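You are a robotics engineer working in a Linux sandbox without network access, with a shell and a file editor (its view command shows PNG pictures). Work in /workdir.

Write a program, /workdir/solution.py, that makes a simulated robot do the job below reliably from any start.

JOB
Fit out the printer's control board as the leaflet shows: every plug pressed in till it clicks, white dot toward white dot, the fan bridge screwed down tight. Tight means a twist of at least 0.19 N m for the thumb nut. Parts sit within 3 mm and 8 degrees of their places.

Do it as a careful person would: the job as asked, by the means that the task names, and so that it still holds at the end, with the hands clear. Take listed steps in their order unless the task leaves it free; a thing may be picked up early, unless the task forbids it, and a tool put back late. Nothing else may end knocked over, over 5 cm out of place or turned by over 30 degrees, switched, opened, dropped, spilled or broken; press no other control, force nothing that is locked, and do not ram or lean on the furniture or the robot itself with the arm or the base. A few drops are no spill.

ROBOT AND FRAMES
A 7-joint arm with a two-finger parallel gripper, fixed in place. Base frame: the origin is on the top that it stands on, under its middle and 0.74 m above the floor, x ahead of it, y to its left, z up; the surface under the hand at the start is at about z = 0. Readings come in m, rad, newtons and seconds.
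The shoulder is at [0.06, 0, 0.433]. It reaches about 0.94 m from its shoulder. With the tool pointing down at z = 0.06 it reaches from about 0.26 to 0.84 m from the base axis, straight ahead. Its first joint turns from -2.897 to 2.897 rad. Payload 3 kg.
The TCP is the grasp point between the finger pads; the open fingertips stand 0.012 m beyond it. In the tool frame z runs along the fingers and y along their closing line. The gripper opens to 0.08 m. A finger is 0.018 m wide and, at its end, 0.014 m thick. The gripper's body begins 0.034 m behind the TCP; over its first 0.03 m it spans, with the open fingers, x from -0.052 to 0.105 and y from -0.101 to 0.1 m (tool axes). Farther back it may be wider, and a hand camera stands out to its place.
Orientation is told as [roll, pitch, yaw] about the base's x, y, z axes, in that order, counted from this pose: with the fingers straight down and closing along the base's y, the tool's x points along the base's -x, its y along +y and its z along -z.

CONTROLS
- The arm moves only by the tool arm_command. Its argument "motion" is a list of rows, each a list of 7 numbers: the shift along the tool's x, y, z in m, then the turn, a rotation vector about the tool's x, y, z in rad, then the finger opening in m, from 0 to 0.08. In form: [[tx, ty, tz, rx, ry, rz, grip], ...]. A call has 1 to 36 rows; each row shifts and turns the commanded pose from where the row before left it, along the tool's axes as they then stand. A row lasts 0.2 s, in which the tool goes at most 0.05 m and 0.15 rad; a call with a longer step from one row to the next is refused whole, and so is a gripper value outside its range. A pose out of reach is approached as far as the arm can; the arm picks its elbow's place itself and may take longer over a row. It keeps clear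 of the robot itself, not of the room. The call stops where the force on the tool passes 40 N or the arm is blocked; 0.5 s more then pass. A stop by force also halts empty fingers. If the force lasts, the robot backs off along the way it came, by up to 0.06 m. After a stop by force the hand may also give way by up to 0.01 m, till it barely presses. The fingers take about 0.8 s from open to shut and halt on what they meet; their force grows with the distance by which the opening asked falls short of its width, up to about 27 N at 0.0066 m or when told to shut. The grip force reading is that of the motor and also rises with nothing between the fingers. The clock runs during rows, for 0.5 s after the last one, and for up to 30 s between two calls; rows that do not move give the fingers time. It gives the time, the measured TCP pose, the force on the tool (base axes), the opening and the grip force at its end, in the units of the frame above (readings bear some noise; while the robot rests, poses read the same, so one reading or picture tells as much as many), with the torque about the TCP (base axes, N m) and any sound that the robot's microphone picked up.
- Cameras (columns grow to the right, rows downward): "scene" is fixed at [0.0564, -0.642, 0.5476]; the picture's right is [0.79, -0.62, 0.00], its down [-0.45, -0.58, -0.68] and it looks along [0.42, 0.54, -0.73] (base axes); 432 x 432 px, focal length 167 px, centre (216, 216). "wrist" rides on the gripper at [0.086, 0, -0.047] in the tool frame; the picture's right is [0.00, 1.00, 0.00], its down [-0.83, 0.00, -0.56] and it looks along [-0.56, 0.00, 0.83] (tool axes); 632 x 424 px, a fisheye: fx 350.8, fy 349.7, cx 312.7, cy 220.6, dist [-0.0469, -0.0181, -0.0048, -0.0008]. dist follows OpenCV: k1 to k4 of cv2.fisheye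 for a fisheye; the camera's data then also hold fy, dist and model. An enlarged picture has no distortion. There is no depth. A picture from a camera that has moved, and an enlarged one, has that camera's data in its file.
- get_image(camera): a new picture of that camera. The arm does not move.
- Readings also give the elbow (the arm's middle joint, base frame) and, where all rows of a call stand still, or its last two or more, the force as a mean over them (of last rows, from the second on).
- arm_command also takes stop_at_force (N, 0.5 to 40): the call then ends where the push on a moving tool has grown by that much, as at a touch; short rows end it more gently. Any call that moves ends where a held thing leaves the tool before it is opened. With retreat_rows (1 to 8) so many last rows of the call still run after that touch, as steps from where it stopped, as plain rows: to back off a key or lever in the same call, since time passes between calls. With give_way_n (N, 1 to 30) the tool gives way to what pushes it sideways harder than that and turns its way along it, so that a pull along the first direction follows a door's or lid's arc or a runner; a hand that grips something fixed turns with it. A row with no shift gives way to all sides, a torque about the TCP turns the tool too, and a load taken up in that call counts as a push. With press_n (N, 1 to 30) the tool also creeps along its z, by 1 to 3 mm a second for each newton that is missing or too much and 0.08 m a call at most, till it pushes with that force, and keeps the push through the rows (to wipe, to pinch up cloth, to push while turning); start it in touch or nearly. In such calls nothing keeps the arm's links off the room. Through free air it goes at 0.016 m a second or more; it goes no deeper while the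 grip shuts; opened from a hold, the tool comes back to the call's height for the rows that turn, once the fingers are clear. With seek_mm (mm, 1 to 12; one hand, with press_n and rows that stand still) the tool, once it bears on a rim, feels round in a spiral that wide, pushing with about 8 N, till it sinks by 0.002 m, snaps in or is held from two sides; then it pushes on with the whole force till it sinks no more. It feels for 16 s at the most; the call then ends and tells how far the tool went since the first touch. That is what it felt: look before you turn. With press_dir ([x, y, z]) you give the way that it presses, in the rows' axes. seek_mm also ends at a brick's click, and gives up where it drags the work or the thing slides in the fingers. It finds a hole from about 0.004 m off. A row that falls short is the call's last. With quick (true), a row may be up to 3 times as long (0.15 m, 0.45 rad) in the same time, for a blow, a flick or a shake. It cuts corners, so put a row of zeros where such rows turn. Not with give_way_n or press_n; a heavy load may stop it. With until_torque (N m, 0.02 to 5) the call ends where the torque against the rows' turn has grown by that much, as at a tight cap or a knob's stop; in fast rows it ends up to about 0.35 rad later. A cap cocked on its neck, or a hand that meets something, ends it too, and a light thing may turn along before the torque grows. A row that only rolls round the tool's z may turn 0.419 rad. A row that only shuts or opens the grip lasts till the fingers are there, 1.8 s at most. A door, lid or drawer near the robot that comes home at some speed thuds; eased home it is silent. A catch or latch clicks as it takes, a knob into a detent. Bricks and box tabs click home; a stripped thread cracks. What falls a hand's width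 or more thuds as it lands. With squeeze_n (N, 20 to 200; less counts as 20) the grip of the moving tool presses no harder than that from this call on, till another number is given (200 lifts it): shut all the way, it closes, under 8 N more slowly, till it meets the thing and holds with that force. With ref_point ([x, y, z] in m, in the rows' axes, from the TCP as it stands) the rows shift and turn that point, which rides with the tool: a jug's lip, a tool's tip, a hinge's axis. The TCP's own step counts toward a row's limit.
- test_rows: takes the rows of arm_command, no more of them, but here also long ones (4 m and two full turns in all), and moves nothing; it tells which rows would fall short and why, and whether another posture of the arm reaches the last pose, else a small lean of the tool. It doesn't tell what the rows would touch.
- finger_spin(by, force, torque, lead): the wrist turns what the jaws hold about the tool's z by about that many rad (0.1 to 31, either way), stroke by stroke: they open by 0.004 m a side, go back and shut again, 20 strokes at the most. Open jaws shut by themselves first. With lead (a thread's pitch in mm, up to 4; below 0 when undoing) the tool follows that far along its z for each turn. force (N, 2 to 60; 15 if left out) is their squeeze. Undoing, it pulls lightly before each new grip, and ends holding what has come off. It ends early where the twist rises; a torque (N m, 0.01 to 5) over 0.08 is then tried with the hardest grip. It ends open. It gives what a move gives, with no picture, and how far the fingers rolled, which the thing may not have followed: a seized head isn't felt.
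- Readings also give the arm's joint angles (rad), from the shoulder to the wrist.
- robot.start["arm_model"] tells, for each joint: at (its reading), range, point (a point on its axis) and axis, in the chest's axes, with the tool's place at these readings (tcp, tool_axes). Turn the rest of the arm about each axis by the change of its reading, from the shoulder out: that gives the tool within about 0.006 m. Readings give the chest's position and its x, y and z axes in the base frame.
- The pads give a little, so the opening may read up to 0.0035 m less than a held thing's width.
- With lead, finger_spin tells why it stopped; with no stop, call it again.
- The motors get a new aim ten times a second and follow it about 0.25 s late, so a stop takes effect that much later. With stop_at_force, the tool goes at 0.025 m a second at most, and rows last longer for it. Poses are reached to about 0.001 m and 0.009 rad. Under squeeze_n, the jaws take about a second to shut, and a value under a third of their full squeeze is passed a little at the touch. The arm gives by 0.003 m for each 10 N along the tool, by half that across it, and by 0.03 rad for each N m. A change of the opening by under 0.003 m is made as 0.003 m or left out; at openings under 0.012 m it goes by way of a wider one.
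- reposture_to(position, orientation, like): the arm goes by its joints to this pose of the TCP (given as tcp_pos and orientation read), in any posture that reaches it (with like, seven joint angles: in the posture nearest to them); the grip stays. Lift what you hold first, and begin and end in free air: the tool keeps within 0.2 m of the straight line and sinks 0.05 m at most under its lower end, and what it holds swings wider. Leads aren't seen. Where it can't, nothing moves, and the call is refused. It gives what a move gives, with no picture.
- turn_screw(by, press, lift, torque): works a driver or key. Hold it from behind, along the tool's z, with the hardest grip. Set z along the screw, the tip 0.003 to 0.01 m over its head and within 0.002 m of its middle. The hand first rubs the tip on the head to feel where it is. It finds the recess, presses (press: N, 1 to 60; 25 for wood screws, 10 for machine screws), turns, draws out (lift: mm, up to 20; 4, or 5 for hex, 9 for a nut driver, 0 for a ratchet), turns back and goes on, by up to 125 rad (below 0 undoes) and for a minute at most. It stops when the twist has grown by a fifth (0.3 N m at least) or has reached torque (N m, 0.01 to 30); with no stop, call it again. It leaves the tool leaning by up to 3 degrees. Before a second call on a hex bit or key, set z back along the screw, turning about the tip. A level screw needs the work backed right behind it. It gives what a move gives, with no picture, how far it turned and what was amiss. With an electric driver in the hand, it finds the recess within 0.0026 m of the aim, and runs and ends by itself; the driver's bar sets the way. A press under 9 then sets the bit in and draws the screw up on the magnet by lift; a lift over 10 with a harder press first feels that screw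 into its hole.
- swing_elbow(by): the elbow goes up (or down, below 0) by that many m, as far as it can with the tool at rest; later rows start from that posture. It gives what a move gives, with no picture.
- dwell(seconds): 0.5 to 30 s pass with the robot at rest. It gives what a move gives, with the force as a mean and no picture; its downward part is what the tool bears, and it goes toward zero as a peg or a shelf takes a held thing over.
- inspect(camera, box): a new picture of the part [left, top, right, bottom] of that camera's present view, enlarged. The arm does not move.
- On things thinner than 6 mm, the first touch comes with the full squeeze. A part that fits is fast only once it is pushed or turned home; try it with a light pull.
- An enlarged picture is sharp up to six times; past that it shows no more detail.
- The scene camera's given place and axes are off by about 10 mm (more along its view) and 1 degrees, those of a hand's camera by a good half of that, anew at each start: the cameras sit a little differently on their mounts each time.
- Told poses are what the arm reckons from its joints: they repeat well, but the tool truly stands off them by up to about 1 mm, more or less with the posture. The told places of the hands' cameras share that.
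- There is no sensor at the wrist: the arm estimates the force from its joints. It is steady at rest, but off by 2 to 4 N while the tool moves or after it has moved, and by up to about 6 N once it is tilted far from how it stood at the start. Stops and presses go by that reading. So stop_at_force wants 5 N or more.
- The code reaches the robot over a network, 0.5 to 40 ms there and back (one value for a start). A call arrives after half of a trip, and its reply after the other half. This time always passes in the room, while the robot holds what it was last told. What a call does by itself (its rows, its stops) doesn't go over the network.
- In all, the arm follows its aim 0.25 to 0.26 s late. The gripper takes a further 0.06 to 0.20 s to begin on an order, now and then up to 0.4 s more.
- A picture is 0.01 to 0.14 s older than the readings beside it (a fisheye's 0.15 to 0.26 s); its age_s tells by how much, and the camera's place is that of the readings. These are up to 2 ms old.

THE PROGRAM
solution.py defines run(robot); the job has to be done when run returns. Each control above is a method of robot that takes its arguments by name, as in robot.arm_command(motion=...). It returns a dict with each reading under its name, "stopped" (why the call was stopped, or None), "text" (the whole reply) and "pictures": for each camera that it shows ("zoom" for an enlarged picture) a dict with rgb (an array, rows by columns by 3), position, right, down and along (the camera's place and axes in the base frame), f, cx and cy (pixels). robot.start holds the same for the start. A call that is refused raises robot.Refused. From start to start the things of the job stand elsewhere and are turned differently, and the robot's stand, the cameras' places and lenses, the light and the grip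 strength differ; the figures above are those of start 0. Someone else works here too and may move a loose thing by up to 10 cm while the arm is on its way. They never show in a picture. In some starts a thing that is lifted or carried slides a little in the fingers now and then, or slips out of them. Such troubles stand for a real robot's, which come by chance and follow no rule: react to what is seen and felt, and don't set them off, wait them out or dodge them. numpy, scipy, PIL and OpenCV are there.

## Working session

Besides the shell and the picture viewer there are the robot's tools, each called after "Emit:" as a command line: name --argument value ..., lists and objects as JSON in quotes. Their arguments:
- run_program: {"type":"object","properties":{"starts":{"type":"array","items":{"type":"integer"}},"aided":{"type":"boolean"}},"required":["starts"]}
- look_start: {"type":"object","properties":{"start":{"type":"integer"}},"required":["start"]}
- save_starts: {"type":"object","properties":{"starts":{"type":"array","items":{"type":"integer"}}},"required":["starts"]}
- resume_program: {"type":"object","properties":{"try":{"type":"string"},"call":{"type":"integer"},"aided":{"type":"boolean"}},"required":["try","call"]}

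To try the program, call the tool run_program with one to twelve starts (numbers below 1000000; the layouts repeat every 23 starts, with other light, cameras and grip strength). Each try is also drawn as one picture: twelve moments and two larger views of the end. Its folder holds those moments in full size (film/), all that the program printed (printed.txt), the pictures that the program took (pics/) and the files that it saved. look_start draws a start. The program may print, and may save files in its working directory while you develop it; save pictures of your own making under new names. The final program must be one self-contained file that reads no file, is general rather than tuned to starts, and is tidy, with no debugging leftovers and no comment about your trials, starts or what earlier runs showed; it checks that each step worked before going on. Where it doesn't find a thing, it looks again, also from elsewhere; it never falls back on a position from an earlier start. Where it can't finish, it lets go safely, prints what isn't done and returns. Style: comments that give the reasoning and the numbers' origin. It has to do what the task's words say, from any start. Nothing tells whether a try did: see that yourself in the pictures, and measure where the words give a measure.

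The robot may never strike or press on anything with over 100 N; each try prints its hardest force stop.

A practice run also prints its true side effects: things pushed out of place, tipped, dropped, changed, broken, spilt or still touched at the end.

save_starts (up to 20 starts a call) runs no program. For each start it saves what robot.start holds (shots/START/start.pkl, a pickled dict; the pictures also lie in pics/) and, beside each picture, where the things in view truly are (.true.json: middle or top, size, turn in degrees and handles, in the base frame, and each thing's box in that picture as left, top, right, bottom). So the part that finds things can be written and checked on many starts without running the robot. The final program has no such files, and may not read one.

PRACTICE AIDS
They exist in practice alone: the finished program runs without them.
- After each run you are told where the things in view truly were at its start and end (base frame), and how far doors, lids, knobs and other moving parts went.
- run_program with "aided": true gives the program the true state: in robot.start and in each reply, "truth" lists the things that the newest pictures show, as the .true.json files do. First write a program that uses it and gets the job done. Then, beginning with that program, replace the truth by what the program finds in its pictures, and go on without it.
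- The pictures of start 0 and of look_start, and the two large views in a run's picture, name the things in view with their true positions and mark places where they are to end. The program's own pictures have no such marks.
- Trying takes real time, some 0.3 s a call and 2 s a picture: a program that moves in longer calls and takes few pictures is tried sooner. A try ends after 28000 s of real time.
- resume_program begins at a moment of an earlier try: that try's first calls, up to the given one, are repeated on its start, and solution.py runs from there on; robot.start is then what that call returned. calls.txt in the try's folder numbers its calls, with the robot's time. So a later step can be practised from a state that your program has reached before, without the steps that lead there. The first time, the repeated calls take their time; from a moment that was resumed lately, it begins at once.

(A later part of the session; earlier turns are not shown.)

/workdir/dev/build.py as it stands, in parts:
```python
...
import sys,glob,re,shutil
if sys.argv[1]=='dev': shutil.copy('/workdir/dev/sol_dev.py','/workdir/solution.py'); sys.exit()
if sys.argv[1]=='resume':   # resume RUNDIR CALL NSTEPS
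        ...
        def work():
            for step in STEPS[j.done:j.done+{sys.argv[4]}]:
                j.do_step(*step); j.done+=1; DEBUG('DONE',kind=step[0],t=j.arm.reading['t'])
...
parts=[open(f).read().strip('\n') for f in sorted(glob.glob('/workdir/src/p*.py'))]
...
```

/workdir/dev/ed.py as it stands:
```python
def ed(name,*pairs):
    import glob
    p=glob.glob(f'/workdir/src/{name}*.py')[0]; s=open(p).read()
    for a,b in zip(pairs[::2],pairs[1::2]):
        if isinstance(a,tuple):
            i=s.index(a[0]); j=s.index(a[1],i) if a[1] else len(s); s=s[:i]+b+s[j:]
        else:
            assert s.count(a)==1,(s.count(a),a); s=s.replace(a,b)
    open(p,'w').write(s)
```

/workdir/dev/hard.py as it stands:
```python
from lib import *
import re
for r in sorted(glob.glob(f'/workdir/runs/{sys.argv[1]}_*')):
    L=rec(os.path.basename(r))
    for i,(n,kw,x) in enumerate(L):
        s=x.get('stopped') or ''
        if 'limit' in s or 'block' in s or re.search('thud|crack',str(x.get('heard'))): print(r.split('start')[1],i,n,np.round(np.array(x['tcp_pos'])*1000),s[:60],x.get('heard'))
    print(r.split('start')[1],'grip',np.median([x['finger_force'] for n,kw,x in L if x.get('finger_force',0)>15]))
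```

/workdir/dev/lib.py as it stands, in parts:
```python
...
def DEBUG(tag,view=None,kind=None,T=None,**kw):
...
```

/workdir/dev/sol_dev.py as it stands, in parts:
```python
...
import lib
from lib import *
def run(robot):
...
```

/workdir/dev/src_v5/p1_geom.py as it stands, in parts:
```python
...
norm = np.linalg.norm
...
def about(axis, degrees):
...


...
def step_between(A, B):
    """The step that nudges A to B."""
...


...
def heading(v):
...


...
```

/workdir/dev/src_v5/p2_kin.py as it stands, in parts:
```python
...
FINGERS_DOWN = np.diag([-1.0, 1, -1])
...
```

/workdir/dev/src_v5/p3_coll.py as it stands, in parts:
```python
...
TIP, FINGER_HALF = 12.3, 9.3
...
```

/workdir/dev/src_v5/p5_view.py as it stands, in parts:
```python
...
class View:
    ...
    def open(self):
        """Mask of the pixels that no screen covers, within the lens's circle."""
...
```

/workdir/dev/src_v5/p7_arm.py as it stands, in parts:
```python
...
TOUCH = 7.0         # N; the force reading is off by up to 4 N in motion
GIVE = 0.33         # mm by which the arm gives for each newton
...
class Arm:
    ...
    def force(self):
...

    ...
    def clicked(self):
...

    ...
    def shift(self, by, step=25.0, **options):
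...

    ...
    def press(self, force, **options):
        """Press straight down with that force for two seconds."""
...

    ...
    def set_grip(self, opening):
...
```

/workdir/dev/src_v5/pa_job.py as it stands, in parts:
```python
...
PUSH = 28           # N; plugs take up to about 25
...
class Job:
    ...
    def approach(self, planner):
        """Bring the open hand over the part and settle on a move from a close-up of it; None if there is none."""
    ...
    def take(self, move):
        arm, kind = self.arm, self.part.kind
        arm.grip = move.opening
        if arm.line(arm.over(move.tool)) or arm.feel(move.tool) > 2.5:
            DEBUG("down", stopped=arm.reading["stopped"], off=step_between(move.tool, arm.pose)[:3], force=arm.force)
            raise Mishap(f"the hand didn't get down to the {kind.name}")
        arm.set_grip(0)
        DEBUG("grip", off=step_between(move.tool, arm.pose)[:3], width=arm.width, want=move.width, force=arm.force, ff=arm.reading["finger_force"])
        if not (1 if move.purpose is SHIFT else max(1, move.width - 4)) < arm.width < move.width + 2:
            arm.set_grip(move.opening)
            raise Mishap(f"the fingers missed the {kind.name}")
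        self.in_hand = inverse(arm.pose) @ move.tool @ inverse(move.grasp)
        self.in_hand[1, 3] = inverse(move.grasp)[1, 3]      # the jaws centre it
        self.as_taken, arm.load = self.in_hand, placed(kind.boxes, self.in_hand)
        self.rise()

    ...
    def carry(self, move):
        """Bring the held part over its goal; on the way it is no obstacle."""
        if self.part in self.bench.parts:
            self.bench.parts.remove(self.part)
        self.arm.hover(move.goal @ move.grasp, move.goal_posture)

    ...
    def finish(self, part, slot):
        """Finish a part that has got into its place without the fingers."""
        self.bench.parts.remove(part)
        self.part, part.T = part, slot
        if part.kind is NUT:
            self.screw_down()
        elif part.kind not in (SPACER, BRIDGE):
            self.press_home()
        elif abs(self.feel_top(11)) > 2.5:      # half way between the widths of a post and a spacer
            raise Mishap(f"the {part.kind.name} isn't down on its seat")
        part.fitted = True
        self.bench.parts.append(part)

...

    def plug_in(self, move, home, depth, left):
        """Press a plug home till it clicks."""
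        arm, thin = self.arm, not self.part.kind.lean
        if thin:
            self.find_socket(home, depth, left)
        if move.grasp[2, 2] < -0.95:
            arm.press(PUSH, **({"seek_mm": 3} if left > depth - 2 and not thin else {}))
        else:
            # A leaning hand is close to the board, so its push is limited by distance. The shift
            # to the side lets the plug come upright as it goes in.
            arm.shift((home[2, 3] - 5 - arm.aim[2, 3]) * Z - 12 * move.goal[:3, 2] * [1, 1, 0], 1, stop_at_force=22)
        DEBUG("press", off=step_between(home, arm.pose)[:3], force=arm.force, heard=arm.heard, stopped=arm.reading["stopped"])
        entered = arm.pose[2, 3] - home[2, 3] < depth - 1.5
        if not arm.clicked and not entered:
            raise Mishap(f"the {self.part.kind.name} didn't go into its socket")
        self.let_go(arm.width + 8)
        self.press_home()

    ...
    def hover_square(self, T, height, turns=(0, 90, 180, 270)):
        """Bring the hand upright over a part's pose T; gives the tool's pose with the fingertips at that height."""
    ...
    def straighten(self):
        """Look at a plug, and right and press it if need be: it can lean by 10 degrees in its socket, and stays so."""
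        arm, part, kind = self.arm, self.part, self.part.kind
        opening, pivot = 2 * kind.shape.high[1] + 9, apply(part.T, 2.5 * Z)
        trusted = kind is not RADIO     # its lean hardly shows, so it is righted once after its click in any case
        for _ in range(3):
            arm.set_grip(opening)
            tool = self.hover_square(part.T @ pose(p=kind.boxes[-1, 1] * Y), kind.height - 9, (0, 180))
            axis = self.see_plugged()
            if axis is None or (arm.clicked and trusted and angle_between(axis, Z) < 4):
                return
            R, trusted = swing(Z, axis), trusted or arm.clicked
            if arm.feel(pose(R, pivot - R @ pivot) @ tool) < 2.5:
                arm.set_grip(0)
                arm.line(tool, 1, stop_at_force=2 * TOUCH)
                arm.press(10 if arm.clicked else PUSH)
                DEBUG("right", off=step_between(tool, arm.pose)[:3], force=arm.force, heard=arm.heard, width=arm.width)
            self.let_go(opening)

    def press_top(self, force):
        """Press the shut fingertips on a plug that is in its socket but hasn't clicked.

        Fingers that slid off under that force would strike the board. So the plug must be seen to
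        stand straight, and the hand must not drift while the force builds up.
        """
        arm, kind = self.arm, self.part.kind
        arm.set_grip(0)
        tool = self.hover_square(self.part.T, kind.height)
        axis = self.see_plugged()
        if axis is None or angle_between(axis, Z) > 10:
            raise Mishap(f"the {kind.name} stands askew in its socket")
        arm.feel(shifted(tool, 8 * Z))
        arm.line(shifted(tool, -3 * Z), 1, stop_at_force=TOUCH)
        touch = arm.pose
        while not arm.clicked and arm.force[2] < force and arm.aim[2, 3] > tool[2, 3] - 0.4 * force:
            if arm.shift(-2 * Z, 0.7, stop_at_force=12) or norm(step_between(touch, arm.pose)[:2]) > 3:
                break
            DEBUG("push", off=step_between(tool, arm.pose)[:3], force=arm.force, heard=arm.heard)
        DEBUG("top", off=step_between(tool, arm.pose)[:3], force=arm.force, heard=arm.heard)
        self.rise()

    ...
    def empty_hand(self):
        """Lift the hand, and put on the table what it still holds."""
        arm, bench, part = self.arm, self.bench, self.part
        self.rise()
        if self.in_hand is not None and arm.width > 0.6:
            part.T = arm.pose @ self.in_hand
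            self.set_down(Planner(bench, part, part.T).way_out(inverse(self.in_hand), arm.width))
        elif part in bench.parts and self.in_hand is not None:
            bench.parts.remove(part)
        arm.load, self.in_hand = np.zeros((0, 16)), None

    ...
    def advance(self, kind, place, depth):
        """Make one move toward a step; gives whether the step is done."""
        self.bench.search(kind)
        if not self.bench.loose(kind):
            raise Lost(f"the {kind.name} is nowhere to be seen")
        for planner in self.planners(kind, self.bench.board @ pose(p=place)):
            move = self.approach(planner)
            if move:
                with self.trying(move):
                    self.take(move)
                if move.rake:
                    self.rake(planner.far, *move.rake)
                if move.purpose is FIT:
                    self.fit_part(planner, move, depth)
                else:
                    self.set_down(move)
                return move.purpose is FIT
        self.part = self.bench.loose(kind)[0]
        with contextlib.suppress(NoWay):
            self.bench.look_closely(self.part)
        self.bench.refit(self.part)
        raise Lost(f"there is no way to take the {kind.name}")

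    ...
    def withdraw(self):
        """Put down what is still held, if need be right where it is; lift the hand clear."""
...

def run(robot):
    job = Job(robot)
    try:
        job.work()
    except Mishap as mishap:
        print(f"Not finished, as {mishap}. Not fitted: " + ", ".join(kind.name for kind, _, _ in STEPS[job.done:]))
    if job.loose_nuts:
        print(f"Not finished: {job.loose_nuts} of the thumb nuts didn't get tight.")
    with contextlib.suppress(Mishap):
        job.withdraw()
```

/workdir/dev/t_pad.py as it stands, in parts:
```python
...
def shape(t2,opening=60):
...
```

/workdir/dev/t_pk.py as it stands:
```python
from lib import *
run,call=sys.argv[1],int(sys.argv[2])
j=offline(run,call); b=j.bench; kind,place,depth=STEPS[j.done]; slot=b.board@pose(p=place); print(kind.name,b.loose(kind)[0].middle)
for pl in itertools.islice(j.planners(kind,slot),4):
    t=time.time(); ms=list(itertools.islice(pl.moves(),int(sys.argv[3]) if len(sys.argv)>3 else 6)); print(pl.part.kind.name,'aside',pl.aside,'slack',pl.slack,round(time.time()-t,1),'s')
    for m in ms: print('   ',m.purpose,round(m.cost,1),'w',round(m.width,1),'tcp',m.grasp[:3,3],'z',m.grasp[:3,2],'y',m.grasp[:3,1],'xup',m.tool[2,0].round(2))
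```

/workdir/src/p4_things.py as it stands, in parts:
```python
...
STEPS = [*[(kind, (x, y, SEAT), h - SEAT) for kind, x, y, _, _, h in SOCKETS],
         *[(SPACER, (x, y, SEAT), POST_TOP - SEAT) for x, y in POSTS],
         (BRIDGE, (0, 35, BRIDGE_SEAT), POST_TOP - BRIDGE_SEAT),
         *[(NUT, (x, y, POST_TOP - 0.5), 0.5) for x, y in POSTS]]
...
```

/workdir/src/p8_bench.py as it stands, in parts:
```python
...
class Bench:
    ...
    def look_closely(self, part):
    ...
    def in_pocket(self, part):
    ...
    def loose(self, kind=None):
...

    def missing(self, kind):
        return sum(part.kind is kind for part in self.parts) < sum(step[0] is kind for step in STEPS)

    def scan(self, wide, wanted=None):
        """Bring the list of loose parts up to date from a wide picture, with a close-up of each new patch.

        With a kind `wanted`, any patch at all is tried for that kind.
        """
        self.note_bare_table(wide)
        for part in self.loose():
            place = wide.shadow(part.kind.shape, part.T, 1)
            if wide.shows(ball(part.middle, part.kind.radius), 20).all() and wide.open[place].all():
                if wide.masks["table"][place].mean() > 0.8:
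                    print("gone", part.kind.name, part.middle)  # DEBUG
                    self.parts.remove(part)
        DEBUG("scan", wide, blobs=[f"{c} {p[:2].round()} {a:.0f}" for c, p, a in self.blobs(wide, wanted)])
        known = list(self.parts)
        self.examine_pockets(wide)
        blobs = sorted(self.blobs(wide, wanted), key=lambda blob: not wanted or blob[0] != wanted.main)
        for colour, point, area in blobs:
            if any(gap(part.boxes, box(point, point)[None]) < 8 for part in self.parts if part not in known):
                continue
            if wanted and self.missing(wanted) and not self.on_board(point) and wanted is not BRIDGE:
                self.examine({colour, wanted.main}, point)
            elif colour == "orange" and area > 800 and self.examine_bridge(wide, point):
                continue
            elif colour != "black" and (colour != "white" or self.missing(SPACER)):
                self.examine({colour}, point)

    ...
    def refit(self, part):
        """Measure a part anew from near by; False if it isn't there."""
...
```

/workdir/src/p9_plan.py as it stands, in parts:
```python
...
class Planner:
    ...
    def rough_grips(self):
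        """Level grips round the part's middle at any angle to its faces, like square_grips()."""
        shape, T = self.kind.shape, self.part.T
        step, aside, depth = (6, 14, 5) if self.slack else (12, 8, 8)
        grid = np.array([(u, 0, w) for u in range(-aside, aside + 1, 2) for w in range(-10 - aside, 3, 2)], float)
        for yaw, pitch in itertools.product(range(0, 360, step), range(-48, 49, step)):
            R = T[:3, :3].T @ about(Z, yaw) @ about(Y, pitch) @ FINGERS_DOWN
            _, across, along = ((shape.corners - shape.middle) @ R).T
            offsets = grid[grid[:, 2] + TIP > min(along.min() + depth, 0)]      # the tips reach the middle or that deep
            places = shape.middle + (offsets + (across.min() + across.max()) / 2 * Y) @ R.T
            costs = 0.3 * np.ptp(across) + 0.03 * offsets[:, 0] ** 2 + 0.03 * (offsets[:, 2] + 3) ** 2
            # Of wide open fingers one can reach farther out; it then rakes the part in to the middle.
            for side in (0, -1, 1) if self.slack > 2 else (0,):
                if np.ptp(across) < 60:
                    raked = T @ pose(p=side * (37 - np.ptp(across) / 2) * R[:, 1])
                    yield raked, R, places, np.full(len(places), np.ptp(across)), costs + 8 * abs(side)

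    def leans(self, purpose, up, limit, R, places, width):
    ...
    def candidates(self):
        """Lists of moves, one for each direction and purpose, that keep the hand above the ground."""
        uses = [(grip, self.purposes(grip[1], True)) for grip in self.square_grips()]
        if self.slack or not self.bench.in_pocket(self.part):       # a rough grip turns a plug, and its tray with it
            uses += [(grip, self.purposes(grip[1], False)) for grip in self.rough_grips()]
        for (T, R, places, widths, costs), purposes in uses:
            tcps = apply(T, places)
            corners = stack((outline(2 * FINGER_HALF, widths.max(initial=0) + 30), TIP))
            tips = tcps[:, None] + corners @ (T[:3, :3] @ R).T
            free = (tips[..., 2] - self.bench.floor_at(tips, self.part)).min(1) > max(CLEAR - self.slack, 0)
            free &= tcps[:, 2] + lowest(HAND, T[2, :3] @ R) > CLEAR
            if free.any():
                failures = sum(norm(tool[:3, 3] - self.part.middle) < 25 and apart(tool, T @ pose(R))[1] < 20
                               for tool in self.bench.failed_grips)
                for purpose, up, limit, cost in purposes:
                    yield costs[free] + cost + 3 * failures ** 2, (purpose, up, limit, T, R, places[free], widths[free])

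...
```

```bash
cd /workdir/dev && cat > /tmp/e1.py <<'EOF'
import sys; sys.path.insert(0,'/workdir/dev')
from ed import ed
ed('p8',
'''    def missing(self, kind):''','''    def forget(self, part):
        self.parts = [other for other in self.parts if other is not part]

    def missing(self, kind):''',
'''# DEBUG
                    self.parts.remove(part)''','''# DEBUG
                    self.forget(part)''',
'''        self.parts.remove(part)
        same, spot''','''        self.forget(part)
        same, spot''')
ed('pa',
'''        if self.part in self.bench.parts:
            self.bench.parts.remove(self.part)
''','''        self.bench.forget(self.part)
''',
'''        self.bench.parts.remove(self.part)
''','''        self.bench.forget(self.part)
''',
'''        self.bench.parts.remove(part)
''','''        self.bench.forget(part)
''',
'''        elif part in bench.parts and self.in_hand is not None:
            bench.parts.remove(part)
''','''        elif self.in_hand is not None:
            bench.forget(part)
''',
'''            move = self.approach(planner)
''','''            move = planner.part in self.bench.parts and self.approach(planner)      # a close-up may have refuted it
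''',
'''        self.part = self.bench.loose(kind)[0]
        with contextlib.suppress(NoWay):
            self.bench.look_closely(self.part)
        self.bench.refit(self.part)
''','''        for self.part in self.bench.loose(kind)[:1]:
            with contextlib.suppress(NoWay):
                self.bench.look_closely(self.part)
            self.bench.refit(self.part)
''',
'''    def plug_in(self, move, home, depth, left):''','''    def push(self, force, home):
        """Push a plug down till it clicks, with about that force at most; `home` is the tool's pose by then.

        A plug that sticks goes home with a jerk, and a hand that kept up its push would follow it
        with a blow; so would one that slid off. Hence the force is built up by short steps, only
        while the hand doesn't drift, and is taken off again before the fingers open.
        """
        arm, touch = self.arm, self.arm.pose
        while not arm.clicked and arm.force[2] < force and arm.aim[2, 3] > home[2, 3] - 3 - GIVE * force:
            if arm.shift(-2 * Z, 0.7, stop_at_force=12) or norm(step_between(touch, arm.pose)[:2]) > 3:
                break
            DEBUG("push", off=step_between(home, arm.pose)[:3], force=arm.force, heard=arm.heard)
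        DEBUG("pushed", off=step_between(home, arm.pose)[:3], force=arm.force, heard=arm.heard, stopped=arm.reading["stopped"])
        if arm.force[2] > TOUCH + 3:
            arm.shift(GIVE * (arm.force[2] - TOUCH) * Z)

    def plug_in(self, move, home, depth, left):''',
'''            arm.press(PUSH, **({"seek_mm": 3} if left > depth - 2 and not thin else {}))
''','''            if left > 2.5 and not thin and not arm.clicked:     # it may bear on its socket's rim
                arm.press(12, seek_mm=3)
                DEBUG("seek", off=step_between(home, arm.pose)[:3], force=arm.force, heard=arm.heard, stopped=arm.reading["stopped"])
            self.push(PUSH, home)
''',
'''                arm.press(10 if arm.clicked else PUSH)
''','''                arm.press(10)
                self.push(PUSH, tool)
''',
('''        """Press the shut fingertips on a plug that is in its socket but hasn't clicked.''','''        arm, kind = self.arm, self.part.kind
        arm.set_grip(0)
        tool = self.hover_square(self.part.T, kind.height)'''),
'''        """Press the shut fingertips on a plug that hasn't clicked; lest they slide off, it must stand straight."""
''',
('''        touch = arm.pose
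        while not arm.clicked and arm.force[2] < force and arm.aim[2, 3] > tool''','''        DEBUG("top", off=step_between(tool'''),
'''        self.push(force, tool)
''',
('''def run(robot):''',None),'''def run(robot):
    job = Job(robot)
    try:
        job.work()
    except Exception as trouble:        # whatever it is, the hand still has to let go safely
        print(f"Not finished: {trouble}. Not fitted: " + ", ".join(kind.name for kind, _, _ in STEPS[job.done:]))
        import traceback; traceback.print_exc()  # DEBUG
    if job.loose_nuts:
        print(f"Not finished: {job.loose_nuts} of the thumb nuts didn't get tight.")
    with contextlib.suppress(Mishap):
        job.withdraw()
''')
ed('p9',
('''        step, aside, depth = (6, 14, 5) if self.slack''','''            # Of wide open fingers one'''),
'''        step, aside, depth = (6, 14, 5) if self.slack else (12, 8, 8)
        grid = np.array([(u, 0, w) for u in range(-aside, aside + 1, 2) for w in range(-10 - aside, 3, 2)], float)
        yaws = [(yaw, 0) for yaw in range(0, 360, step)]
        if self.bench.in_pocket(self.part):     # the jaws turn a plug square to them, and its tray with it
            most = 21 + round(4 * self.slack)
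            yaws = [(heading(T[:3, 0]) + a + skew, 0.6 * abs(skew))
                    for a in range(0, 360, 90) for skew in range(-most, most + 1, 3)]
        for (yaw, cost), pitch in itertools.product(yaws, range(-48, 49, step)):
            R = T[:3, :3].T @ about(Z, yaw) @ about(Y, pitch) @ FINGERS_DOWN
            _, across, along = ((shape.corners - shape.middle) @ R).T
            offsets = grid[grid[:, 2] + TIP > min(along.min() + depth, 0)]      # the tips reach the middle or that deep
            places = shape.middle + (offsets + (across.min() + across.max()) / 2 * Y) @ R.T
            costs = cost + 0.3 * np.ptp(across) + 0.03 * offsets[:, 0] ** 2 + 0.03 * (offsets[:, 2] + 3) ** 2
''',
'''        if self.slack or not self.bench.in_pocket(self.part):       # a rough grip turns a plug, and its tray with it
            uses += [(grip''','''        uses += [(grip''')
EOF
python /tmp/e1.py && cd /workdir && cat dev/build.py | head -80 && cd dev && python t_pk.py 059_start139 580 4; python t_pk.py 059_start116 570 4;  python t_pk.py 059_start162 783 4
```

```text
"""build.py final|dev -> /workdir/solution.py"""
import sys,glob,re,shutil
if sys.argv[1]=='dev': shutil.copy('/workdir/dev/sol_dev.py','/workdir/solution.py'); sys.exit()
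if sys.argv[1]=='resume':   # resume RUNDIR CALL NSTEPS
    s=open('/workdir/dev/sol_dev.py').read().replace("job=j); return j",f'''job=j)
        restore(j,{sys.argv[2]!r},{sys.argv[3]}); lib.STEPS_ALL=lib.STEPS
        def work():
            for step in STEPS[j.done:j.done+{sys.argv[4]}]:
                j.do_step(*step); j.done+=1; DEBUG('DONE',kind=step[0],t=j.arm.reading['t'])
        j.work=work; return j''').replace("robot=Rec(robot);",f"l=pickle.load(open('/workdir/runs/{sys.argv[2]}/rec.pkl','rb')); robot=Rec(robot); robot.start={{**robot.start,'pictures':{{k:P_(l,k) for k in l[2]['pictures']}}}};")
    open('/workdir/solution.py','w').write(s); sys.exit()
parts=[open(f).read().strip('\n') for f in sorted(glob.glob('/workdir/src/p*.py'))]
s='\n\n\n'.join(parts)+'\n'
s=''.join(l for l in s.splitlines(True) if not l.lstrip().startswith('DEBUG(') and not l.rstrip().endswith('# DEBUG'))
assert 'DEBUG' not in s; compile(s,'solution.py','exec')
open(sys.argv[2] if len(sys.argv)>2 else '/workdir/solution.py','w').write(s); print(s.count('\n'),'lines')
wireless module [831.59 300.19  26.01]
wireless module aside False slack 0.0 4.5 s
    shift 31.3 w 12.5 tcp [-2.46 -7.57 24.03] z [ 0.18  0.56 -0.81] y [-0.95  0.31  0.  ] xup -0.59
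    shift 31.8 w 13.4 tcp [-0.85 -2.21 23.17] z [ 0.21  0.55 -0.81] y [-0.93  0.36  0.  ] xup -0.59
    shift 33.8 w 11.6 tcp [ -2.79 -10.4   34.92] z [ 0.19  0.72 -0.67] y [-0.97  0.26  0.  ] xup -0.74
firmware stick aside True slack 0.0 0.7 s
    stand 11.0 w 8.3 tcp [-0.   -4.96 36.26] z [ 0.    0.31 -0.95] y [-1.  0.  0.] xup -0.31
    stand 10.8 w 18.0 tcp [-1.56  0.   35.8 ] z [ 0.1   0.   -0.99] y [ 0. -1.  0.] xup 0.1
    stand 11.0 w 18.0 tcp [-2.33  0.   35.7 ] z [ 0.16  0.   -0.99] y [0. 1. 0.] xup -0.15
    stand 10.8 w 18.0 tcp [-2.33  0.   35.7 ] z [ 0.16  0.   -0.99] y [ 0. -1.  0.] xup 0.15
wireless module aside False slack 1.5 12.5 s
    shift 30.7 w 12.5 tcp [-1.16 -3.58 30.04] z [ 0.21  0.64 -0.74] y [-0.95  0.31  0.  ] xup -0.67
    shift 31.5 w 12.5 tcp [-2.96 -9.1  22.85] z [ 0.18  0.56 -0.81] y [-0.95  0.31  0.  ] xup -0.59
    shift 31.6 w 13.4 tcp [-1.34 -3.52 30.04] z [ 0.24  0.63 -0.74] y [-0.93  0.36  0.  ] xup -0.67
    shift 31.8 w 13.4 tcp [-0.85 -2.21 23.17] z [ 0.21  0.55 -0.81] y [-0.93  0.36  0.  ] xup -0.59
wireless module aside False slack 3 10.8 s
    shift 23.9 w 6.6 tcp [-0.   -2.02 23.4 ] z [ 0.    0.5  -0.86] y [-1.  0. -0.] xup -0.5
    shift 24.0 w 6.6 tcp [-0.   -2.37 23.18] z [ 0.    0.59 -0.81] y [-1.  0. -0.] xup -0.59
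    shift 24.4 w 6.6 tcp [-0.   -1.64 23.6 ] z [ 0.    0.41 -0.91] y [-1.  0. -0.] xup -0.41
    shift 24.7 w 6.6 tcp [-0.01 -0.64 26.24] z [ 0.    0.41 -0.91] y [ 1. -0.  0.] xup 0.41
wireless module [831.87 299.09  26.03]
wireless module aside False slack 0.0 4.2 s
    shift 30.9 w 12.5 tcp [-2.46 -7.57 24.02] z [ 0.18  0.56 -0.81] y [-0.95  0.31 -0.  ] xup -0.59
    shift 31.6 w 13.4 tcp [-0.85 -2.21 23.17] z [ 0.21  0.55 -0.81] y [-0.93  0.36  0.  ] xup -0.59
    shift 33.8 w 11.6 tcp [ -2.8  -10.43  34.9 ] z [ 0.19  0.72 -0.66] y [-0.97  0.26 -0.  ] xup -0.74
    shift 33.8 w 11.6 tcp [ -3.51 -13.1   24.87] z [ 0.15  0.57 -0.81] y [-0.97  0.26 -0.  ] xup -0.59
firmware stick aside True slack 0.0 0.6 s
    stand 10.9 w 8.3 tcp [ 0.    4.96 36.26] z [-0.   -0.31 -0.95] y [-1.  0.  0.] xup 0.31
    stand 11.0 w 8.3 tcp [ 0.    4.13 36.43] z [-0.   -0.26 -0.97] y [-1.  0.  0.] xup 0.26
    stand 11.0 w 8.3 tcp [ 0.    5.4  35.07] z [-0.   -0.36 -0.93] y [-1.  0.  0.] xup 0.36
    stand 11.0 w 8.3 tcp [ 0.    5.15 36.25] z [-0.   -0.41 -0.91] y [-1.  0.  0.] xup 0.41
wireless module aside False slack 1.5 12.2 s
    shift 30.6 w 12.5 tcp [-1.17 -3.6  30.03] z [ 0.21  0.64 -0.74] y [-0.95  0.31 -0.  ] xup -0.67
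    shift 31.3 w 12.5 tcp [-2.96 -9.11 22.83] z [ 0.18  0.56 -0.81] y [-0.95  0.31 -0.  ] xup -0.59
    shift 31.6 w 13.4 tcp [-0.85 -2.21 23.17] z [ 0.21  0.55 -0.81] y [-0.93  0.36  0.  ] xup -0.59
    shift 31.6 w 13.4 tcp [-1.35 -3.53 30.03] z [ 0.24  0.63 -0.74] y [-0.93  0.36  0.  ] xup -0.67
wireless module aside False slack 3 10.8 s
    shift 23.8 w 6.6 tcp [-0.01 -2.02 23.4 ] z [ 0.    0.51 -0.86] y [-1.  0. -0.] xup -0.5
    shift 24.0 w 6.6 tcp [-0.01 -2.37 23.17] z [ 0.    0.59 -0.81] y [-1.  0. -0.] xup -0.59
    shift 24.2 w 6.6 tcp [-0.01 -0.65 26.24] z [ 0.    0.41 -0.91] y [ 1. -0.  0.] xup 0.41
    shift 24.3 w 6.6 tcp [-0.01 -1.65 23.59] z [ 0.    0.41 -0.91] y [-1.  0. -0.] xup -0.41
wireless module [830.01 298.77  25.91]
wireless module aside False slack 0.0 4.4 s
    shift 30.3 w 12.6 tcp [-2.45 -7.58 24.02] z [ 0.18  0.57 -0.8 ] y [-0.95  0.31  0.  ] xup -0.59
    shift 31.0 w 13.5 tcp [-0.84 -2.22 23.17] z [ 0.21  0.55 -0.81] y [-0.93  0.36  0.  ] xup -0.59
    shift 32.3 w 11.7 tcp [ -3.49 -13.1   24.86] z [ 0.15  0.57 -0.8 ] y [-0.97  0.26  0.  ] xup -0.59
    shift 33.5 w 11.7 tcp [ -2.75 -10.45  34.89] z [ 0.19  0.72 -0.66] y [-0.97  0.26  0.  ] xup -0.74
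firmware stick aside True slack 0.0 0.7 s
    stand 10.9 w 8.3 tcp [-0.   -4.96 36.26] z [ 0.    0.31 -0.95] y [-1.  0.  0.] xup -0.3
    stand 10.9 w 8.3 tcp [-0.   -4.13 36.43] z [ 0.    0.26 -0.97] y [-1.  0.  0.] xup -0.25
    stand 10.9 w 8.3 tcp [-0.   -5.4  35.07] z [ 0.    0.36 -0.93] y [-1.  0.  0.] xup -0.35
    stand 10.9 w 8.3 tcp [-0.   -5.15 36.25] z [ 0.    0.41 -0.91] y [-1.  0.  0.] xup -0.4
wireless module aside False slack 1.5 11.9 s
    shift 30.1 w 12.6 tcp [-2.98 -9.23 24.64] z [ 0.21  0.64 -0.74] y [-0.95  0.31  0.  ] xup -0.67
    shift 30.4 w 11.7 tcp [-2.5  -9.37 24.64] z [ 0.17  0.65 -0.74] y [-0.97  0.26  0.  ] xup -0.67
    shift 30.7 w 12.6 tcp [-1.59 -4.92 23.59] z [ 0.18  0.57 -0.8 ] y [-0.95  0.31  0.  ] xup -0.59
    shift 31.0 w 13.5 tcp [-0.84 -2.22 23.17] z [ 0.21  0.55 -0.81] y [-0.93  0.36  0.  ] xup -0.59
wireless module aside False slack 3 10.9 s
    shift 23.3 w 6.6 tcp [ 0.   -2.03 23.4 ] z [-0.    0.51 -0.86] y [-1. -0.  0.] xup -0.5
    shift 23.5 w 6.6 tcp [ 0.   -2.38 23.17] z [-0.    0.59 -0.8 ] y [-1. -0.  0.] xup -0.59
    shift 23.6 w 6.6 tcp [ 0.   -1.65 23.59] z [-0.    0.41 -0.91] y [-1. -0.  0.] xup -0.41
    shift 24.1 w 6.6 tcp [ 0.01 -0.66 26.24] z [-0.    0.41 -0.91] y [ 1.  0. -0.] xup 0.41
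```

```bash
cd /workdir && python dev/build.py final /tmp/v6.py && python dev/lint.py /tmp/v6.py; python dev/build.py dev
```

```text
2547 lines
unused {'run'}
score undefined {'frame', 'tests', 'views'}
by_edges undefined {'point', 'kind', 'view', 'floor'}
look_at unused {'camera'}
```

Emit:
run_program --starts '[116,139,162,157]' --aided true

```text
start 116: the program ran to its end; ended at 1756 s after 1140 calls; force stops 0; side effects: none; picture: runs/061_start116/film.png
truly, at the start (base frame, m): fan bridge middle [0.419, 0.085, 0.007], turned -90.0 degrees; white spacer middle [0.277, 0.374, 0.017], turned 114.0 degrees; white spacer middle [0.575, 0.07, 0.017], turned -114.0 degrees; blue motor driver middle [0.347, 0.141, 0.008], turned 29.0 degrees; blue motor driver middle [0.599, 0.171, 0.008], turned 90.0 degrees; blue motor driver middle [0.371, 0.244, 0.012], turned -118.0 degrees; blue motor driver middle [0.264, 0.083, 0.008], turned 19.0 degrees; gold motor driver middle [0.299, 0.434, 0.008], turned 26.0 degrees; green terminal plug middle [0.665, 0.106, 0.008], turned -43.0 degrees; green terminal plug middle [0.856, 0.16, 0.008], turned -34.0 degrees; green terminal plug middle [0.552, 0.133, 0.008], turned -113.0 degrees; red fuse middle [0.494, 0.104, 0.003], turned 40.0 degrees; yellow fuse middle [0.745, 0.271, 0.009], turned 29.0 degrees; orange relay middle [0.34, 0.505, 0.009], turned -98.0 degrees; wireless module middle [0.831, 0.3, 0.026], turned 2.0 degrees; teal firmware stick middle [0.808, 0.23, 0.027], turned 2.0 degrees
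truly, at the end (base frame, m): fan bridge middle [0.5, 0.335, 0.052], turned 0.0 degrees; blue motor driver middle [0.5, 0.335, 0.023], turned 0.0 degrees; blue motor driver middle [0.436, 0.335, 0.023], turned 0.0 degrees; green terminal plug middle [0.408, 0.26, 0.022], turned 0.0 degrees; green terminal plug middle [0.46, 0.26, 0.022], turned 0.0 degrees; green terminal plug middle [0.434, 0.26, 0.022], turned 0.0 degrees; red fuse middle [0.488, 0.26, 0.021], turned 179.0 degrees; yellow fuse middle [0.51, 0.26, 0.021], turned 0.0 degrees; orange relay middle [0.538, 0.26, 0.023], turned 0.0 degrees; wireless module middle [0.568, 0.26, 0.031], turned 0.0 degrees; teal firmware stick middle [0.594, 0.26, 0.032], turned -1.0 degrees; thumb nut middle [0.404, 0.335, 0.056], turned 154.0 degrees; thumb nut middle [0.596, 0.335, 0.056], turned -135.0 degrees; leaflet middle [0.625, 0.524, 0.133], turned -16.0 degrees; plug holder middle [0.754, 0.295, 0.006], turned -22.0 degrees; driver holder middle [0.24, 0.27, 0.006], turned 0.0 degrees

start 139: the program ran to its end; ended at 1785 s after 1296 calls; force stops 1, the hardest at 65 N; side effects: none; picture: runs/061_start139/film.png
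truly, at the start (base frame, m): fan bridge middle [0.419, 0.085, 0.007], turned -90.0 degrees; white spacer middle [0.277, 0.373, 0.017], turned 114.0 degrees; white spacer middle [0.575, 0.07, 0.017], turned -114.0 degrees; blue motor driver middle [0.347, 0.141, 0.008], turned 29.0 degrees; blue motor driver middle [0.599, 0.171, 0.008], turned 90.0 degrees; blue motor driver middle [0.371, 0.244, 0.012], turned -118.0 degrees; blue motor driver middle [0.264, 0.083, 0.008], turned 19.0 degrees; gold motor driver middle [0.299, 0.434, 0.008], turned 26.0 degrees; green terminal plug middle [0.665, 0.106, 0.008], turned -43.0 degrees; green terminal plug middle [0.856, 0.16, 0.008], turned -34.0 degrees; green terminal plug middle [0.552, 0.133, 0.008], turned -113.0 degrees; red fuse middle [0.494, 0.104, 0.003], turned 40.0 degrees; yellow fuse middle [0.745, 0.27, 0.009], turned 29.0 degrees; orange relay middle [0.34, 0.505, 0.009], turned -98.0 degrees; wireless module middle [0.831, 0.3, 0.026], turned 2.0 degrees; teal firmware stick middle [0.808, 0.229, 0.027], turned 2.0 degrees
truly, at the end (base frame, m): fan bridge middle [0.5, 0.335, 0.052], turned 0.0 degrees; blue motor driver middle [0.5, 0.335, 0.023], turned 0.0 degrees; blue motor driver middle [0.436, 0.335, 0.023], turned 1.0 degrees; green terminal plug middle [0.434, 0.26, 0.023], turned 0.0 degrees; green terminal plug middle [0.46, 0.26, 0.023], turned 0.0 degrees; green terminal plug middle [0.408, 0.26, 0.022], turned 0.0 degrees; red fuse middle [0.488, 0.26, 0.021], turned 0.0 degrees; yellow fuse middle [0.51, 0.26, 0.021], turned 0.0 degrees; orange relay middle [0.538, 0.26, 0.023], turned 0.0 degrees; wireless module middle [0.568, 0.26, 0.031], turned 0.0 degrees; teal firmware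 stick middle [0.594, 0.26, 0.033], turned 0.0 degrees; thumb nut middle [0.404, 0.335, 0.056], turned 139.0 degrees; thumb nut middle [0.596, 0.335, 0.056], turned 152.0 degrees; leaflet middle [0.624, 0.513, 0.133], turned -18.0 degrees; plug holder middle [0.755, 0.292, 0.006], turned -19.0 degrees; driver holder middle [0.24, 0.27, 0.006], turned 0.0 degrees

start 162: the program ran to its end; ended at 1662 s after 1046 calls; force stops 1, the hardest at 40 N; side effects: none; picture: runs/061_start162/film.png
truly, at the start (base frame, m): fan bridge middle [0.419, 0.085, 0.007], turned -90.0 degrees; white spacer middle [0.277, 0.374, 0.017], turned 114.0 degrees; white spacer middle [0.575, 0.07, 0.017], turned -114.0 degrees; blue motor driver middle [0.347, 0.141, 0.008], turned 29.0 degrees; blue motor driver middle [0.599, 0.171, 0.008], turned 90.0 degrees; blue motor driver middle [0.371, 0.244, 0.012], turned -118.0 degrees; blue motor driver middle [0.264, 0.083, 0.008], turned 19.0 degrees; gold motor driver middle [0.299, 0.434, 0.008], turned 26.0 degrees; green terminal plug middle [0.665, 0.106, 0.008], turned -43.0 degrees; green terminal plug middle [0.856, 0.16, 0.008], turned -34.0 degrees; green terminal plug middle [0.552, 0.133, 0.008], turned -113.0 degrees; red fuse middle [0.494, 0.104, 0.003], turned 40.0 degrees; yellow fuse middle [0.745, 0.271, 0.009], turned 29.0 degrees; orange relay middle [0.34, 0.505, 0.009], turned -98.0 degrees; wireless module middle [0.831, 0.3, 0.026], turned 2.0 degrees; teal firmware stick middle [0.808, 0.23, 0.027], turned 2.0 degrees
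truly, at the end (base frame, m): fan bridge middle [0.5, 0.334, 0.052], turned 0.0 degrees; blue motor driver middle [0.5, 0.335, 0.023], turned 0.0 degrees; blue motor driver middle [0.436, 0.335, 0.023], turned 0.0 degrees; green terminal plug middle [0.434, 0.26, 0.022], turned 0.0 degrees; green terminal plug middle [0.46, 0.26, 0.022], turned 0.0 degrees; green terminal plug middle [0.408, 0.26, 0.023], turned 1.0 degrees; red fuse middle [0.488, 0.26, 0.021], turned 0.0 degrees; yellow fuse middle [0.51, 0.26, 0.021], turned 1.0 degrees; orange relay middle [0.538, 0.26, 0.023], turned 0.0 degrees; wireless module middle [0.569, 0.26, 0.031], turned 0.0 degrees; teal firmware stick middle [0.594, 0.261, 0.033], turned -1.0 degrees; thumb nut middle [0.404, 0.335, 0.056], turned 160.0 degrees; thumb nut middle [0.596, 0.335, 0.056], turned -112.0 degrees; leaflet middle [0.624, 0.509, 0.133], turned -19.0 degrees; driver holder middle [0.24, 0.27, 0.006], turned 0.0 degrees; plug holder middle [0.761, 0.272, 0.006], turned -5.0 degrees

start 157: the program ran to its end; ended at 1391 s after 867 calls; force stops 0; side effects: none; picture: runs/061_start157/film.png
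truly, at the start (base frame, m): fan bridge middle [0.512, 0.019, 0.007], turned 0.0 degrees; white spacer middle [0.688, -0.028, 0.017], turned -4.0 degrees; white spacer middle [0.476, -0.09, 0.017], turned -59.0 degrees; blue motor driver middle [0.444, 0.25, 0.012], turned 168.0 degrees; blue motor driver middle [0.528, -0.061, 0.008], turned -26.0 degrees; blue motor driver middle [0.302, -0.026, 0.008], turned -144.0 degrees; blue motor driver middle [0.18, 0.085, 0.018], turned 0.0 degrees; gold motor driver middle [0.407, 0.288, 0.008], turned 178.0 degrees; green terminal plug middle [0.364, 0.081, 0.01], turned -163.0 degrees; green terminal plug middle [0.612, -0.1, 0.008], turned 178.0 degrees; green terminal plug middle [0.554, 0.071, 0.012], turned 176.0 degrees; yellow fuse middle [0.83, 0.23, 0.003], turned -51.0 degrees; orange relay middle [0.336, -0.071, 0.009], turned 0.0 degrees; wireless module middle [0.815, 0.15, 0.026], turned -3.0 degrees; teal firmware stick middle [0.786, 0.081, 0.027], turned -3.0 degrees; thumb nut middle [0.398, -0.083, 0.007], turned -78.0 degrees
truly, at the end (base frame, m): fan bridge middle [0.5, 0.185, 0.052], turned 0.0 degrees; blue motor driver middle [0.436, 0.185, 0.023], turned 1.0 degrees; blue motor driver middle [0.5, 0.185, 0.023], turned 0.0 degrees; green terminal plug middle [0.408, 0.11, 0.022], turned 1.0 degrees; green terminal plug middle [0.46, 0.11, 0.022], turned 0.0 degrees; green terminal plug middle [0.434, 0.11, 0.022], turned 0.0 degrees; red fuse middle [0.488, 0.11, 0.021], turned 1.0 degrees; yellow fuse middle [0.51, 0.11, 0.021], turned 0.0 degrees; orange relay middle [0.538, 0.11, 0.023], turned -1.0 degrees; wireless module middle [0.569, 0.111, 0.031], turned 0.0 degrees; teal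 firmware stick middle [0.594, 0.11, 0.033], turned 0.0 degrees; thumb nut middle [0.404, 0.185, 0.056], turned 16.0 degrees; thumb nut middle [0.596, 0.185, 0.056], turned -142.0 degrees; leaflet middle [0.446, 0.431, 0.133], turned 4.0 degrees; plug holder middle [0.743, 0.118, 0.006], turned -3.0 degrees; driver holder middle [0.243, 0.12, 0.006], turned 0.0 degrees
```

```bash
cd /workdir && cp dev/final_v5.py solution.py; python dev/hard.py 061; cat dev/sm.sh; bash dev/sm.sh 061 | cut -c1-220 | head -80
```

```text
116 grip 27.0
139 651 arm_command [570. 262.  53.] stopped in row 4: the force on the tool passed its limit at  None
139 grip 37.0
157 grip 34.0
162 87 arm_command [431. 335.  41.] stopped in row 10: the force on the tool passed its limit at None
162 grip 31.0
#!/bin/bash
# sm.sh RUNNUMBER : summary of each start
for d in /workdir/runs/$1_start*; do echo "== $(basename $d)"; grep -E "START|MISHAP|END|CRASH|Error|Not fin${2:+|$2}" $d/log.txt | sed 's/  */ /g; s/\[ /[/g; s/text=//; s/\.[0-9][0-9]*//g' | cut -c1-${W:-170}; done
== 061_start116
[37 c49] START count=[4 1 3 1 1 1 1 1 2 1 2] t=46
[71 c103] MISHAP the fingers missed the blue driver at=[599 184 17] t=122
[212 c327] MISHAP stopped in row 5: the held thing left the tool; the commanded pose is now the measured one at=[555 141. 64. ] t=442
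[234 c381] MISHAP the held thing left the tool; the commanded pose is now the measured one at=[409 256 87. ] t=528
[241 c395] MISHAP the green plug stands askew in its socket at=[408 260. 80] t=540
[259 c435] MISHAP something is in the way over the board at=[408 259 59] t=594
[360 c589] MISHAP the held thing left the tool; the commanded pose is now the measured one at=[503 131. 85] t=827
[398 c659] MISHAP the red fuse didn't find its socket at=[485 261 36] t=919
[543 c912] MISHAP the firmware stick isn't where it was at=[807 227 81. ] t=1288
END done 18 real 1562 cpu 123 calls 1140
== 061_start139
[41 c54] START count=[4 1 3 1 1 1 1 1 2 1 2] t=49
[425 c672] MISHAP the wireless module didn't find its socket at=[564 261 53. ] t=978
[554 c832] MISHAP the wireless module is nowhere to be seen at=[769 219 173] t=1062
[691 c1023] MISHAP the firmware stick stands askew in its socket at=[594 259 80] t=1240
END done 18 real 1709 cpu 134 calls 1296
== 061_start157
[35 c48] START count=[4 1 3 1 1 1 1 1 2 1 2] t=46
[67 c95] MISHAP the wireless module isn't where it was at=[541 -49 79] t=118
[350 c579] MISHAP the held thing left the tool; the commanded pose is now the measured one at=[491 -43 92] t=839
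END done 18 real 1271 cpu 81 calls 867
== 061_start162
[38 c50] START count=[4 1 3 1 1 1 1 1 2 1 2] t=47
[68 c94] MISHAP the blue driver didn't go into its socket at=[430 335 40] t=115
[352 c545] MISHAP the fingers missed the yellow fuse at=[746 269 19] t=776
[359 c558] MISHAP the fingers missed the yellow fuse at=[747 274 20] t=796
[366 c571] MISHAP the fingers missed the yellow fuse at=[752 272 19] t=817
[414 c663] MISHAP there is no clear way to the next pose at=[283 470 85] t=964
[551 c877] MISHAP stopped in row 5: the held thing left the tool; the commanded pose is now the measured one at=[418 81 70] t=1265
END done 18 real 1536 cpu 113 calls 1045
```

```bash
cd /workdir && grep -E "\] (enter|seek|pushed|press|right|top) " runs/061_start157/log.txt | cut -c1-200 | head -70
```

```text
[50 c66] enter  left=5.85 off=[0.39 0.24 5.85] force=[-0.4  1.   0.7] heard=
[51 c67] seek  off=[ 1.29 -0.26  0.85] force=[-0.3  1.2  0.3] heard= stopped=stopped in row 10: it sank and bears again, or is held from two sides; the commanded pose is now the measured one
[54 c70] pushed  off=[ 1.59 -0.06 -0.45] force=[-1.   0.9 -0.1] heard=snap stopped=stopped in row 3: the force on the tool changed by as much as was asked; the commanded pose now lies on the row's lin
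[55 c70] press  off=[ 1.59 -0.06 -0.45] force=[-1.   0.9 -0.1] heard=snap stopped=stopped in row 3: the force on the tool changed by as much as was asked; the commanded pose now lies on the row's line
[92 c134] enter  left=-0.19 off=[ 0.25 -0.09 -0.19] force=[-1.8 -0.5  3.7] heard=
[96 c137] pushed  off=[-0.05 -0.19 -1.29] force=[-7.4 -2.9 18.9] heard=snap stopped=None
[97 c138] press  off=[-0.15 -0.19 -1.29] force=[-4.2 -1.   9.8] heard=snap stopped=None
[121 c181] enter  left=0.43 off=[-0.14 -0.1   0.43] force=[-1.1  1.1 -0.4] heard=
[122 c182] pushed  off=[-0.04  0.    0.23] force=[-1.5  0.   0.9] heard= stopped=stopped in row 3: the force on the tool changed by as much as was asked; the commanded pose now lies on the row's line,
[123 c182] press  off=[-0.04  0.    0.23] force=[-1.5  0.   0.9] heard= stopped=stopped in row 3: the force on the tool changed by as much as was asked; the commanded pose now lies on the row's line, 
[126 c193] pushed  off=[ 0.04 -0.43 -0.94] force=[-1.  -0.1  0.9] heard=snap stopped=stopped in row 3: the force on the tool changed by as much as was asked; the commanded pose now lies on the row's l
[127 c193] right  off=[ 0.04 -0.43 -0.94] force=[-1.  -0.1  0.9] heard=snap width=13.1
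[151 c236] enter  left=5.74 off=[0.15 0.23 5.74] force=[-2.   0.2  1.1] heard=
[152 c237] seek  off=[-0.95 -0.17 -0.86] force=[-0.9  2.1  0.8] heard=snap stopped=stopped in row 10: it sank and bears again, or is held from two sides; the commanded pose is now the measured one
[153 c237] pushed  off=[-0.95 -0.17 -0.86] force=[-0.9  2.1  0.8] heard=snap stopped=stopped in row 10: it sank and bears again, or is held from two sides; the commanded pose is now the measured one
[154 c237] press  off=[-0.95 -0.17 -0.86] force=[-0.9  2.1  0.8] heard=snap stopped=stopped in row 10: it sank and bears again, or is held from two sides; the commanded pose is now the measured one
[185 c296] enter  left=4.99 off=[1.08 0.78 4.99] force=[ 1.2  1.2 -0.2] heard=
[186 c297] seek  off=[ 1.88 -0.22  0.19] force=[-1.5  0.3  2.5] heard= stopped=stopped in row 10: it sank and bears again, or is held from two sides; the commanded pose is now the measured one
[191 c301] pushed  off=[ 1.48  0.08 -1.01] force=[-8.2 -1.8 19. ] heard=snap stopped=None
[192 c302] press  off=[ 1.48 -0.02 -1.01] force=[-3.2 -0.3  8.9] heard=snap stopped=None
[223 c360] enter  left=4.31 off=[ 1.28 -0.41  4.31] force=[ 0.9 -0.2  0.5] heard=
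[224 c361] seek  off=[ 1.68 -0.51  3.11] force=[-0.1  1.4  0.2] heard= stopped=stopped in row 10: it sank and bears again, or is held from two sides; the commanded pose is now the measured one
[229 c365] pushed  off=[ 1.68 -0.41 -0.69] force=[-3.6  0.  15.7] heard=snap stopped=None
[230 c366] press  off=[ 1.68 -0.41 -0.69] force=[-1.   0.6  6. ] heard=snap stopped=None
[254 c406] enter  left=4.58 off=[ 1.01 -0.19  4.58] force=[0.2 0.  1.2] heard=
[255 c407] seek  off=[1.31 0.01 3.28] force=[-0.4  0.4  0.5] heard= stopped=stopped in row 10: it sank and bears again, or is held from two sides; the commanded pose is now the measured one
[260 c411] pushed  off=[ 1.21 -0.09 -0.62] force=[-4.  -0.7 12.8] heard=snap stopped=None
[261 c412] press  off=[ 1.21 -0.09 -0.62] force=[-2.8 -0.4  8. ] heard=snap stopped=None
[285 c452] enter  left=4.24 off=[-1.25  0.16  4.24] force=[-2.6  1.9 -1.4] heard=
[286 c453] seek  off=[-1.65  0.16  3.24] force=[-0.6  0.5 -0.9] heard= stopped=stopped in row 10: it sank and bears again, or is held from two sides; the commanded pose is now the measured one
[291 c457] pushed  off=[-1.55  0.16 -0.16] force=[-5.2 -1.  13.1] heard=snap stopped=None
[292 c458] press  off=[-1.55  0.16 -0.16] force=[-3.2 -0.4  6.6] heard=snap stopped=None
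[311 c491] enter  left=3.36 off=[0.23 0.07 3.36] force=[ 0.8  1.4 -0.4] heard=
[312 c492] press  off=[ 2.13  0.27 -0.74] force=[-2.2  0.6 11. ] heard=snap stopped=None
[314 c502] pushed  off=[-0.32 -0.34 -0.94] force=[-3.5 -1.5 10.1] heard=snap stopped=None
[315 c503] right  off=[-0.32 -0.34 -0.94] force=[-2.1 -1.4  6. ] heard=snap width=18.2
[342 c560] enter  left=3.12 off=[-0.35 -0.3   3.12] force=[ 0.4  1.8 -0.3] heard=
[343 c561] press  off=[-0.05 -0.3  -0.98] force=[-3.9  0.2 12.1] heard=snap stopped=None
[375 c618] enter  left=0.24 off=[0.36 0.65 0.24] force=[-1.7  0.1  1.6] heard=
[381 c623] pushed  off=[ 0.06  0.25 -1.16] force=[-7.6 -3.1 23.3] heard=snap stopped=None
[382 c624] press  off=[ 0.16  0.25 -1.16] force=[-2.9 -1.7 10. ] heard=snap stopped=None
[399 c649] enter  left=4.15 off=[ 0.34 -0.25  4.15] force=[-0.2  0.2  0. ] heard=
[404 c653] pushed  off=[ 0.14 -0.25 -0.35] force=[-2.  -1.5  9. ] heard=snap stopped=None
[405 c653] press  off=[ 0.14 -0.25 -0.35] force=[-2.  -1.5  9. ] heard=snap stopped=None
[407 c662] pushed  off=[ 1.38  0.05 -0.44] force=[-2.2  0.8  9.7] heard=snap stopped=None
[408 c662] right  off=[ 1.38  0.05 -0.44] force=[-2.2  0.8  9.7] heard=snap width=23.2
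[425 c684] enter  left=3.43 off=[ 0.04 -0.16  3.43] force=[0.2 0.3 0. ] heard=
[430 c688] pushed  off=[ 0.44 -0.36  0.03] force=[-5.6 -0.2 10. ] heard=snap stopped=None
[431 c688] press  off=[ 0.44 -0.36  0.03] force=[-5.6 -0.2 10. ] heard=snap stopped=None
[450 c714] enter  left=-0.42 off=[ 0.16 -0.85 -0.42] force=[-0.9  0.2  0.1] heard=
[470 c741] enter  left=-0.81 off=[ 0.81 -0.87 -0.81] force=[-1.  -0.5  2.5] heard=
[486 c761] enter  left=4.51 off=[0.8  0.03 4.51] force=[-1.4  0.7 -2.1] heard=
[487 c763] seek  left=-1.29 off=[-0.1  -0.47 -1.29] force=[-0.6  0.4 -0.5]
[503 c783] enter  left=-0.12 off=[ 0.12 -0.2  -0.12] force=[-0.3  0.2  0.4] heard=
[505 c812] top  off=[ 0.25  0.7  -0.5 ] force=[-1.   0.9  0.4] heard=
[521 c830] enter  left=-0.19 off=[ 0.03 -0.2  -0.19] force=[-1.2  0.4  3.1] heard=
[523 c859] top  off=[ 0.45  0.14 -0.5 ] force=[-1.3  0.7 -0.5] heard=
```

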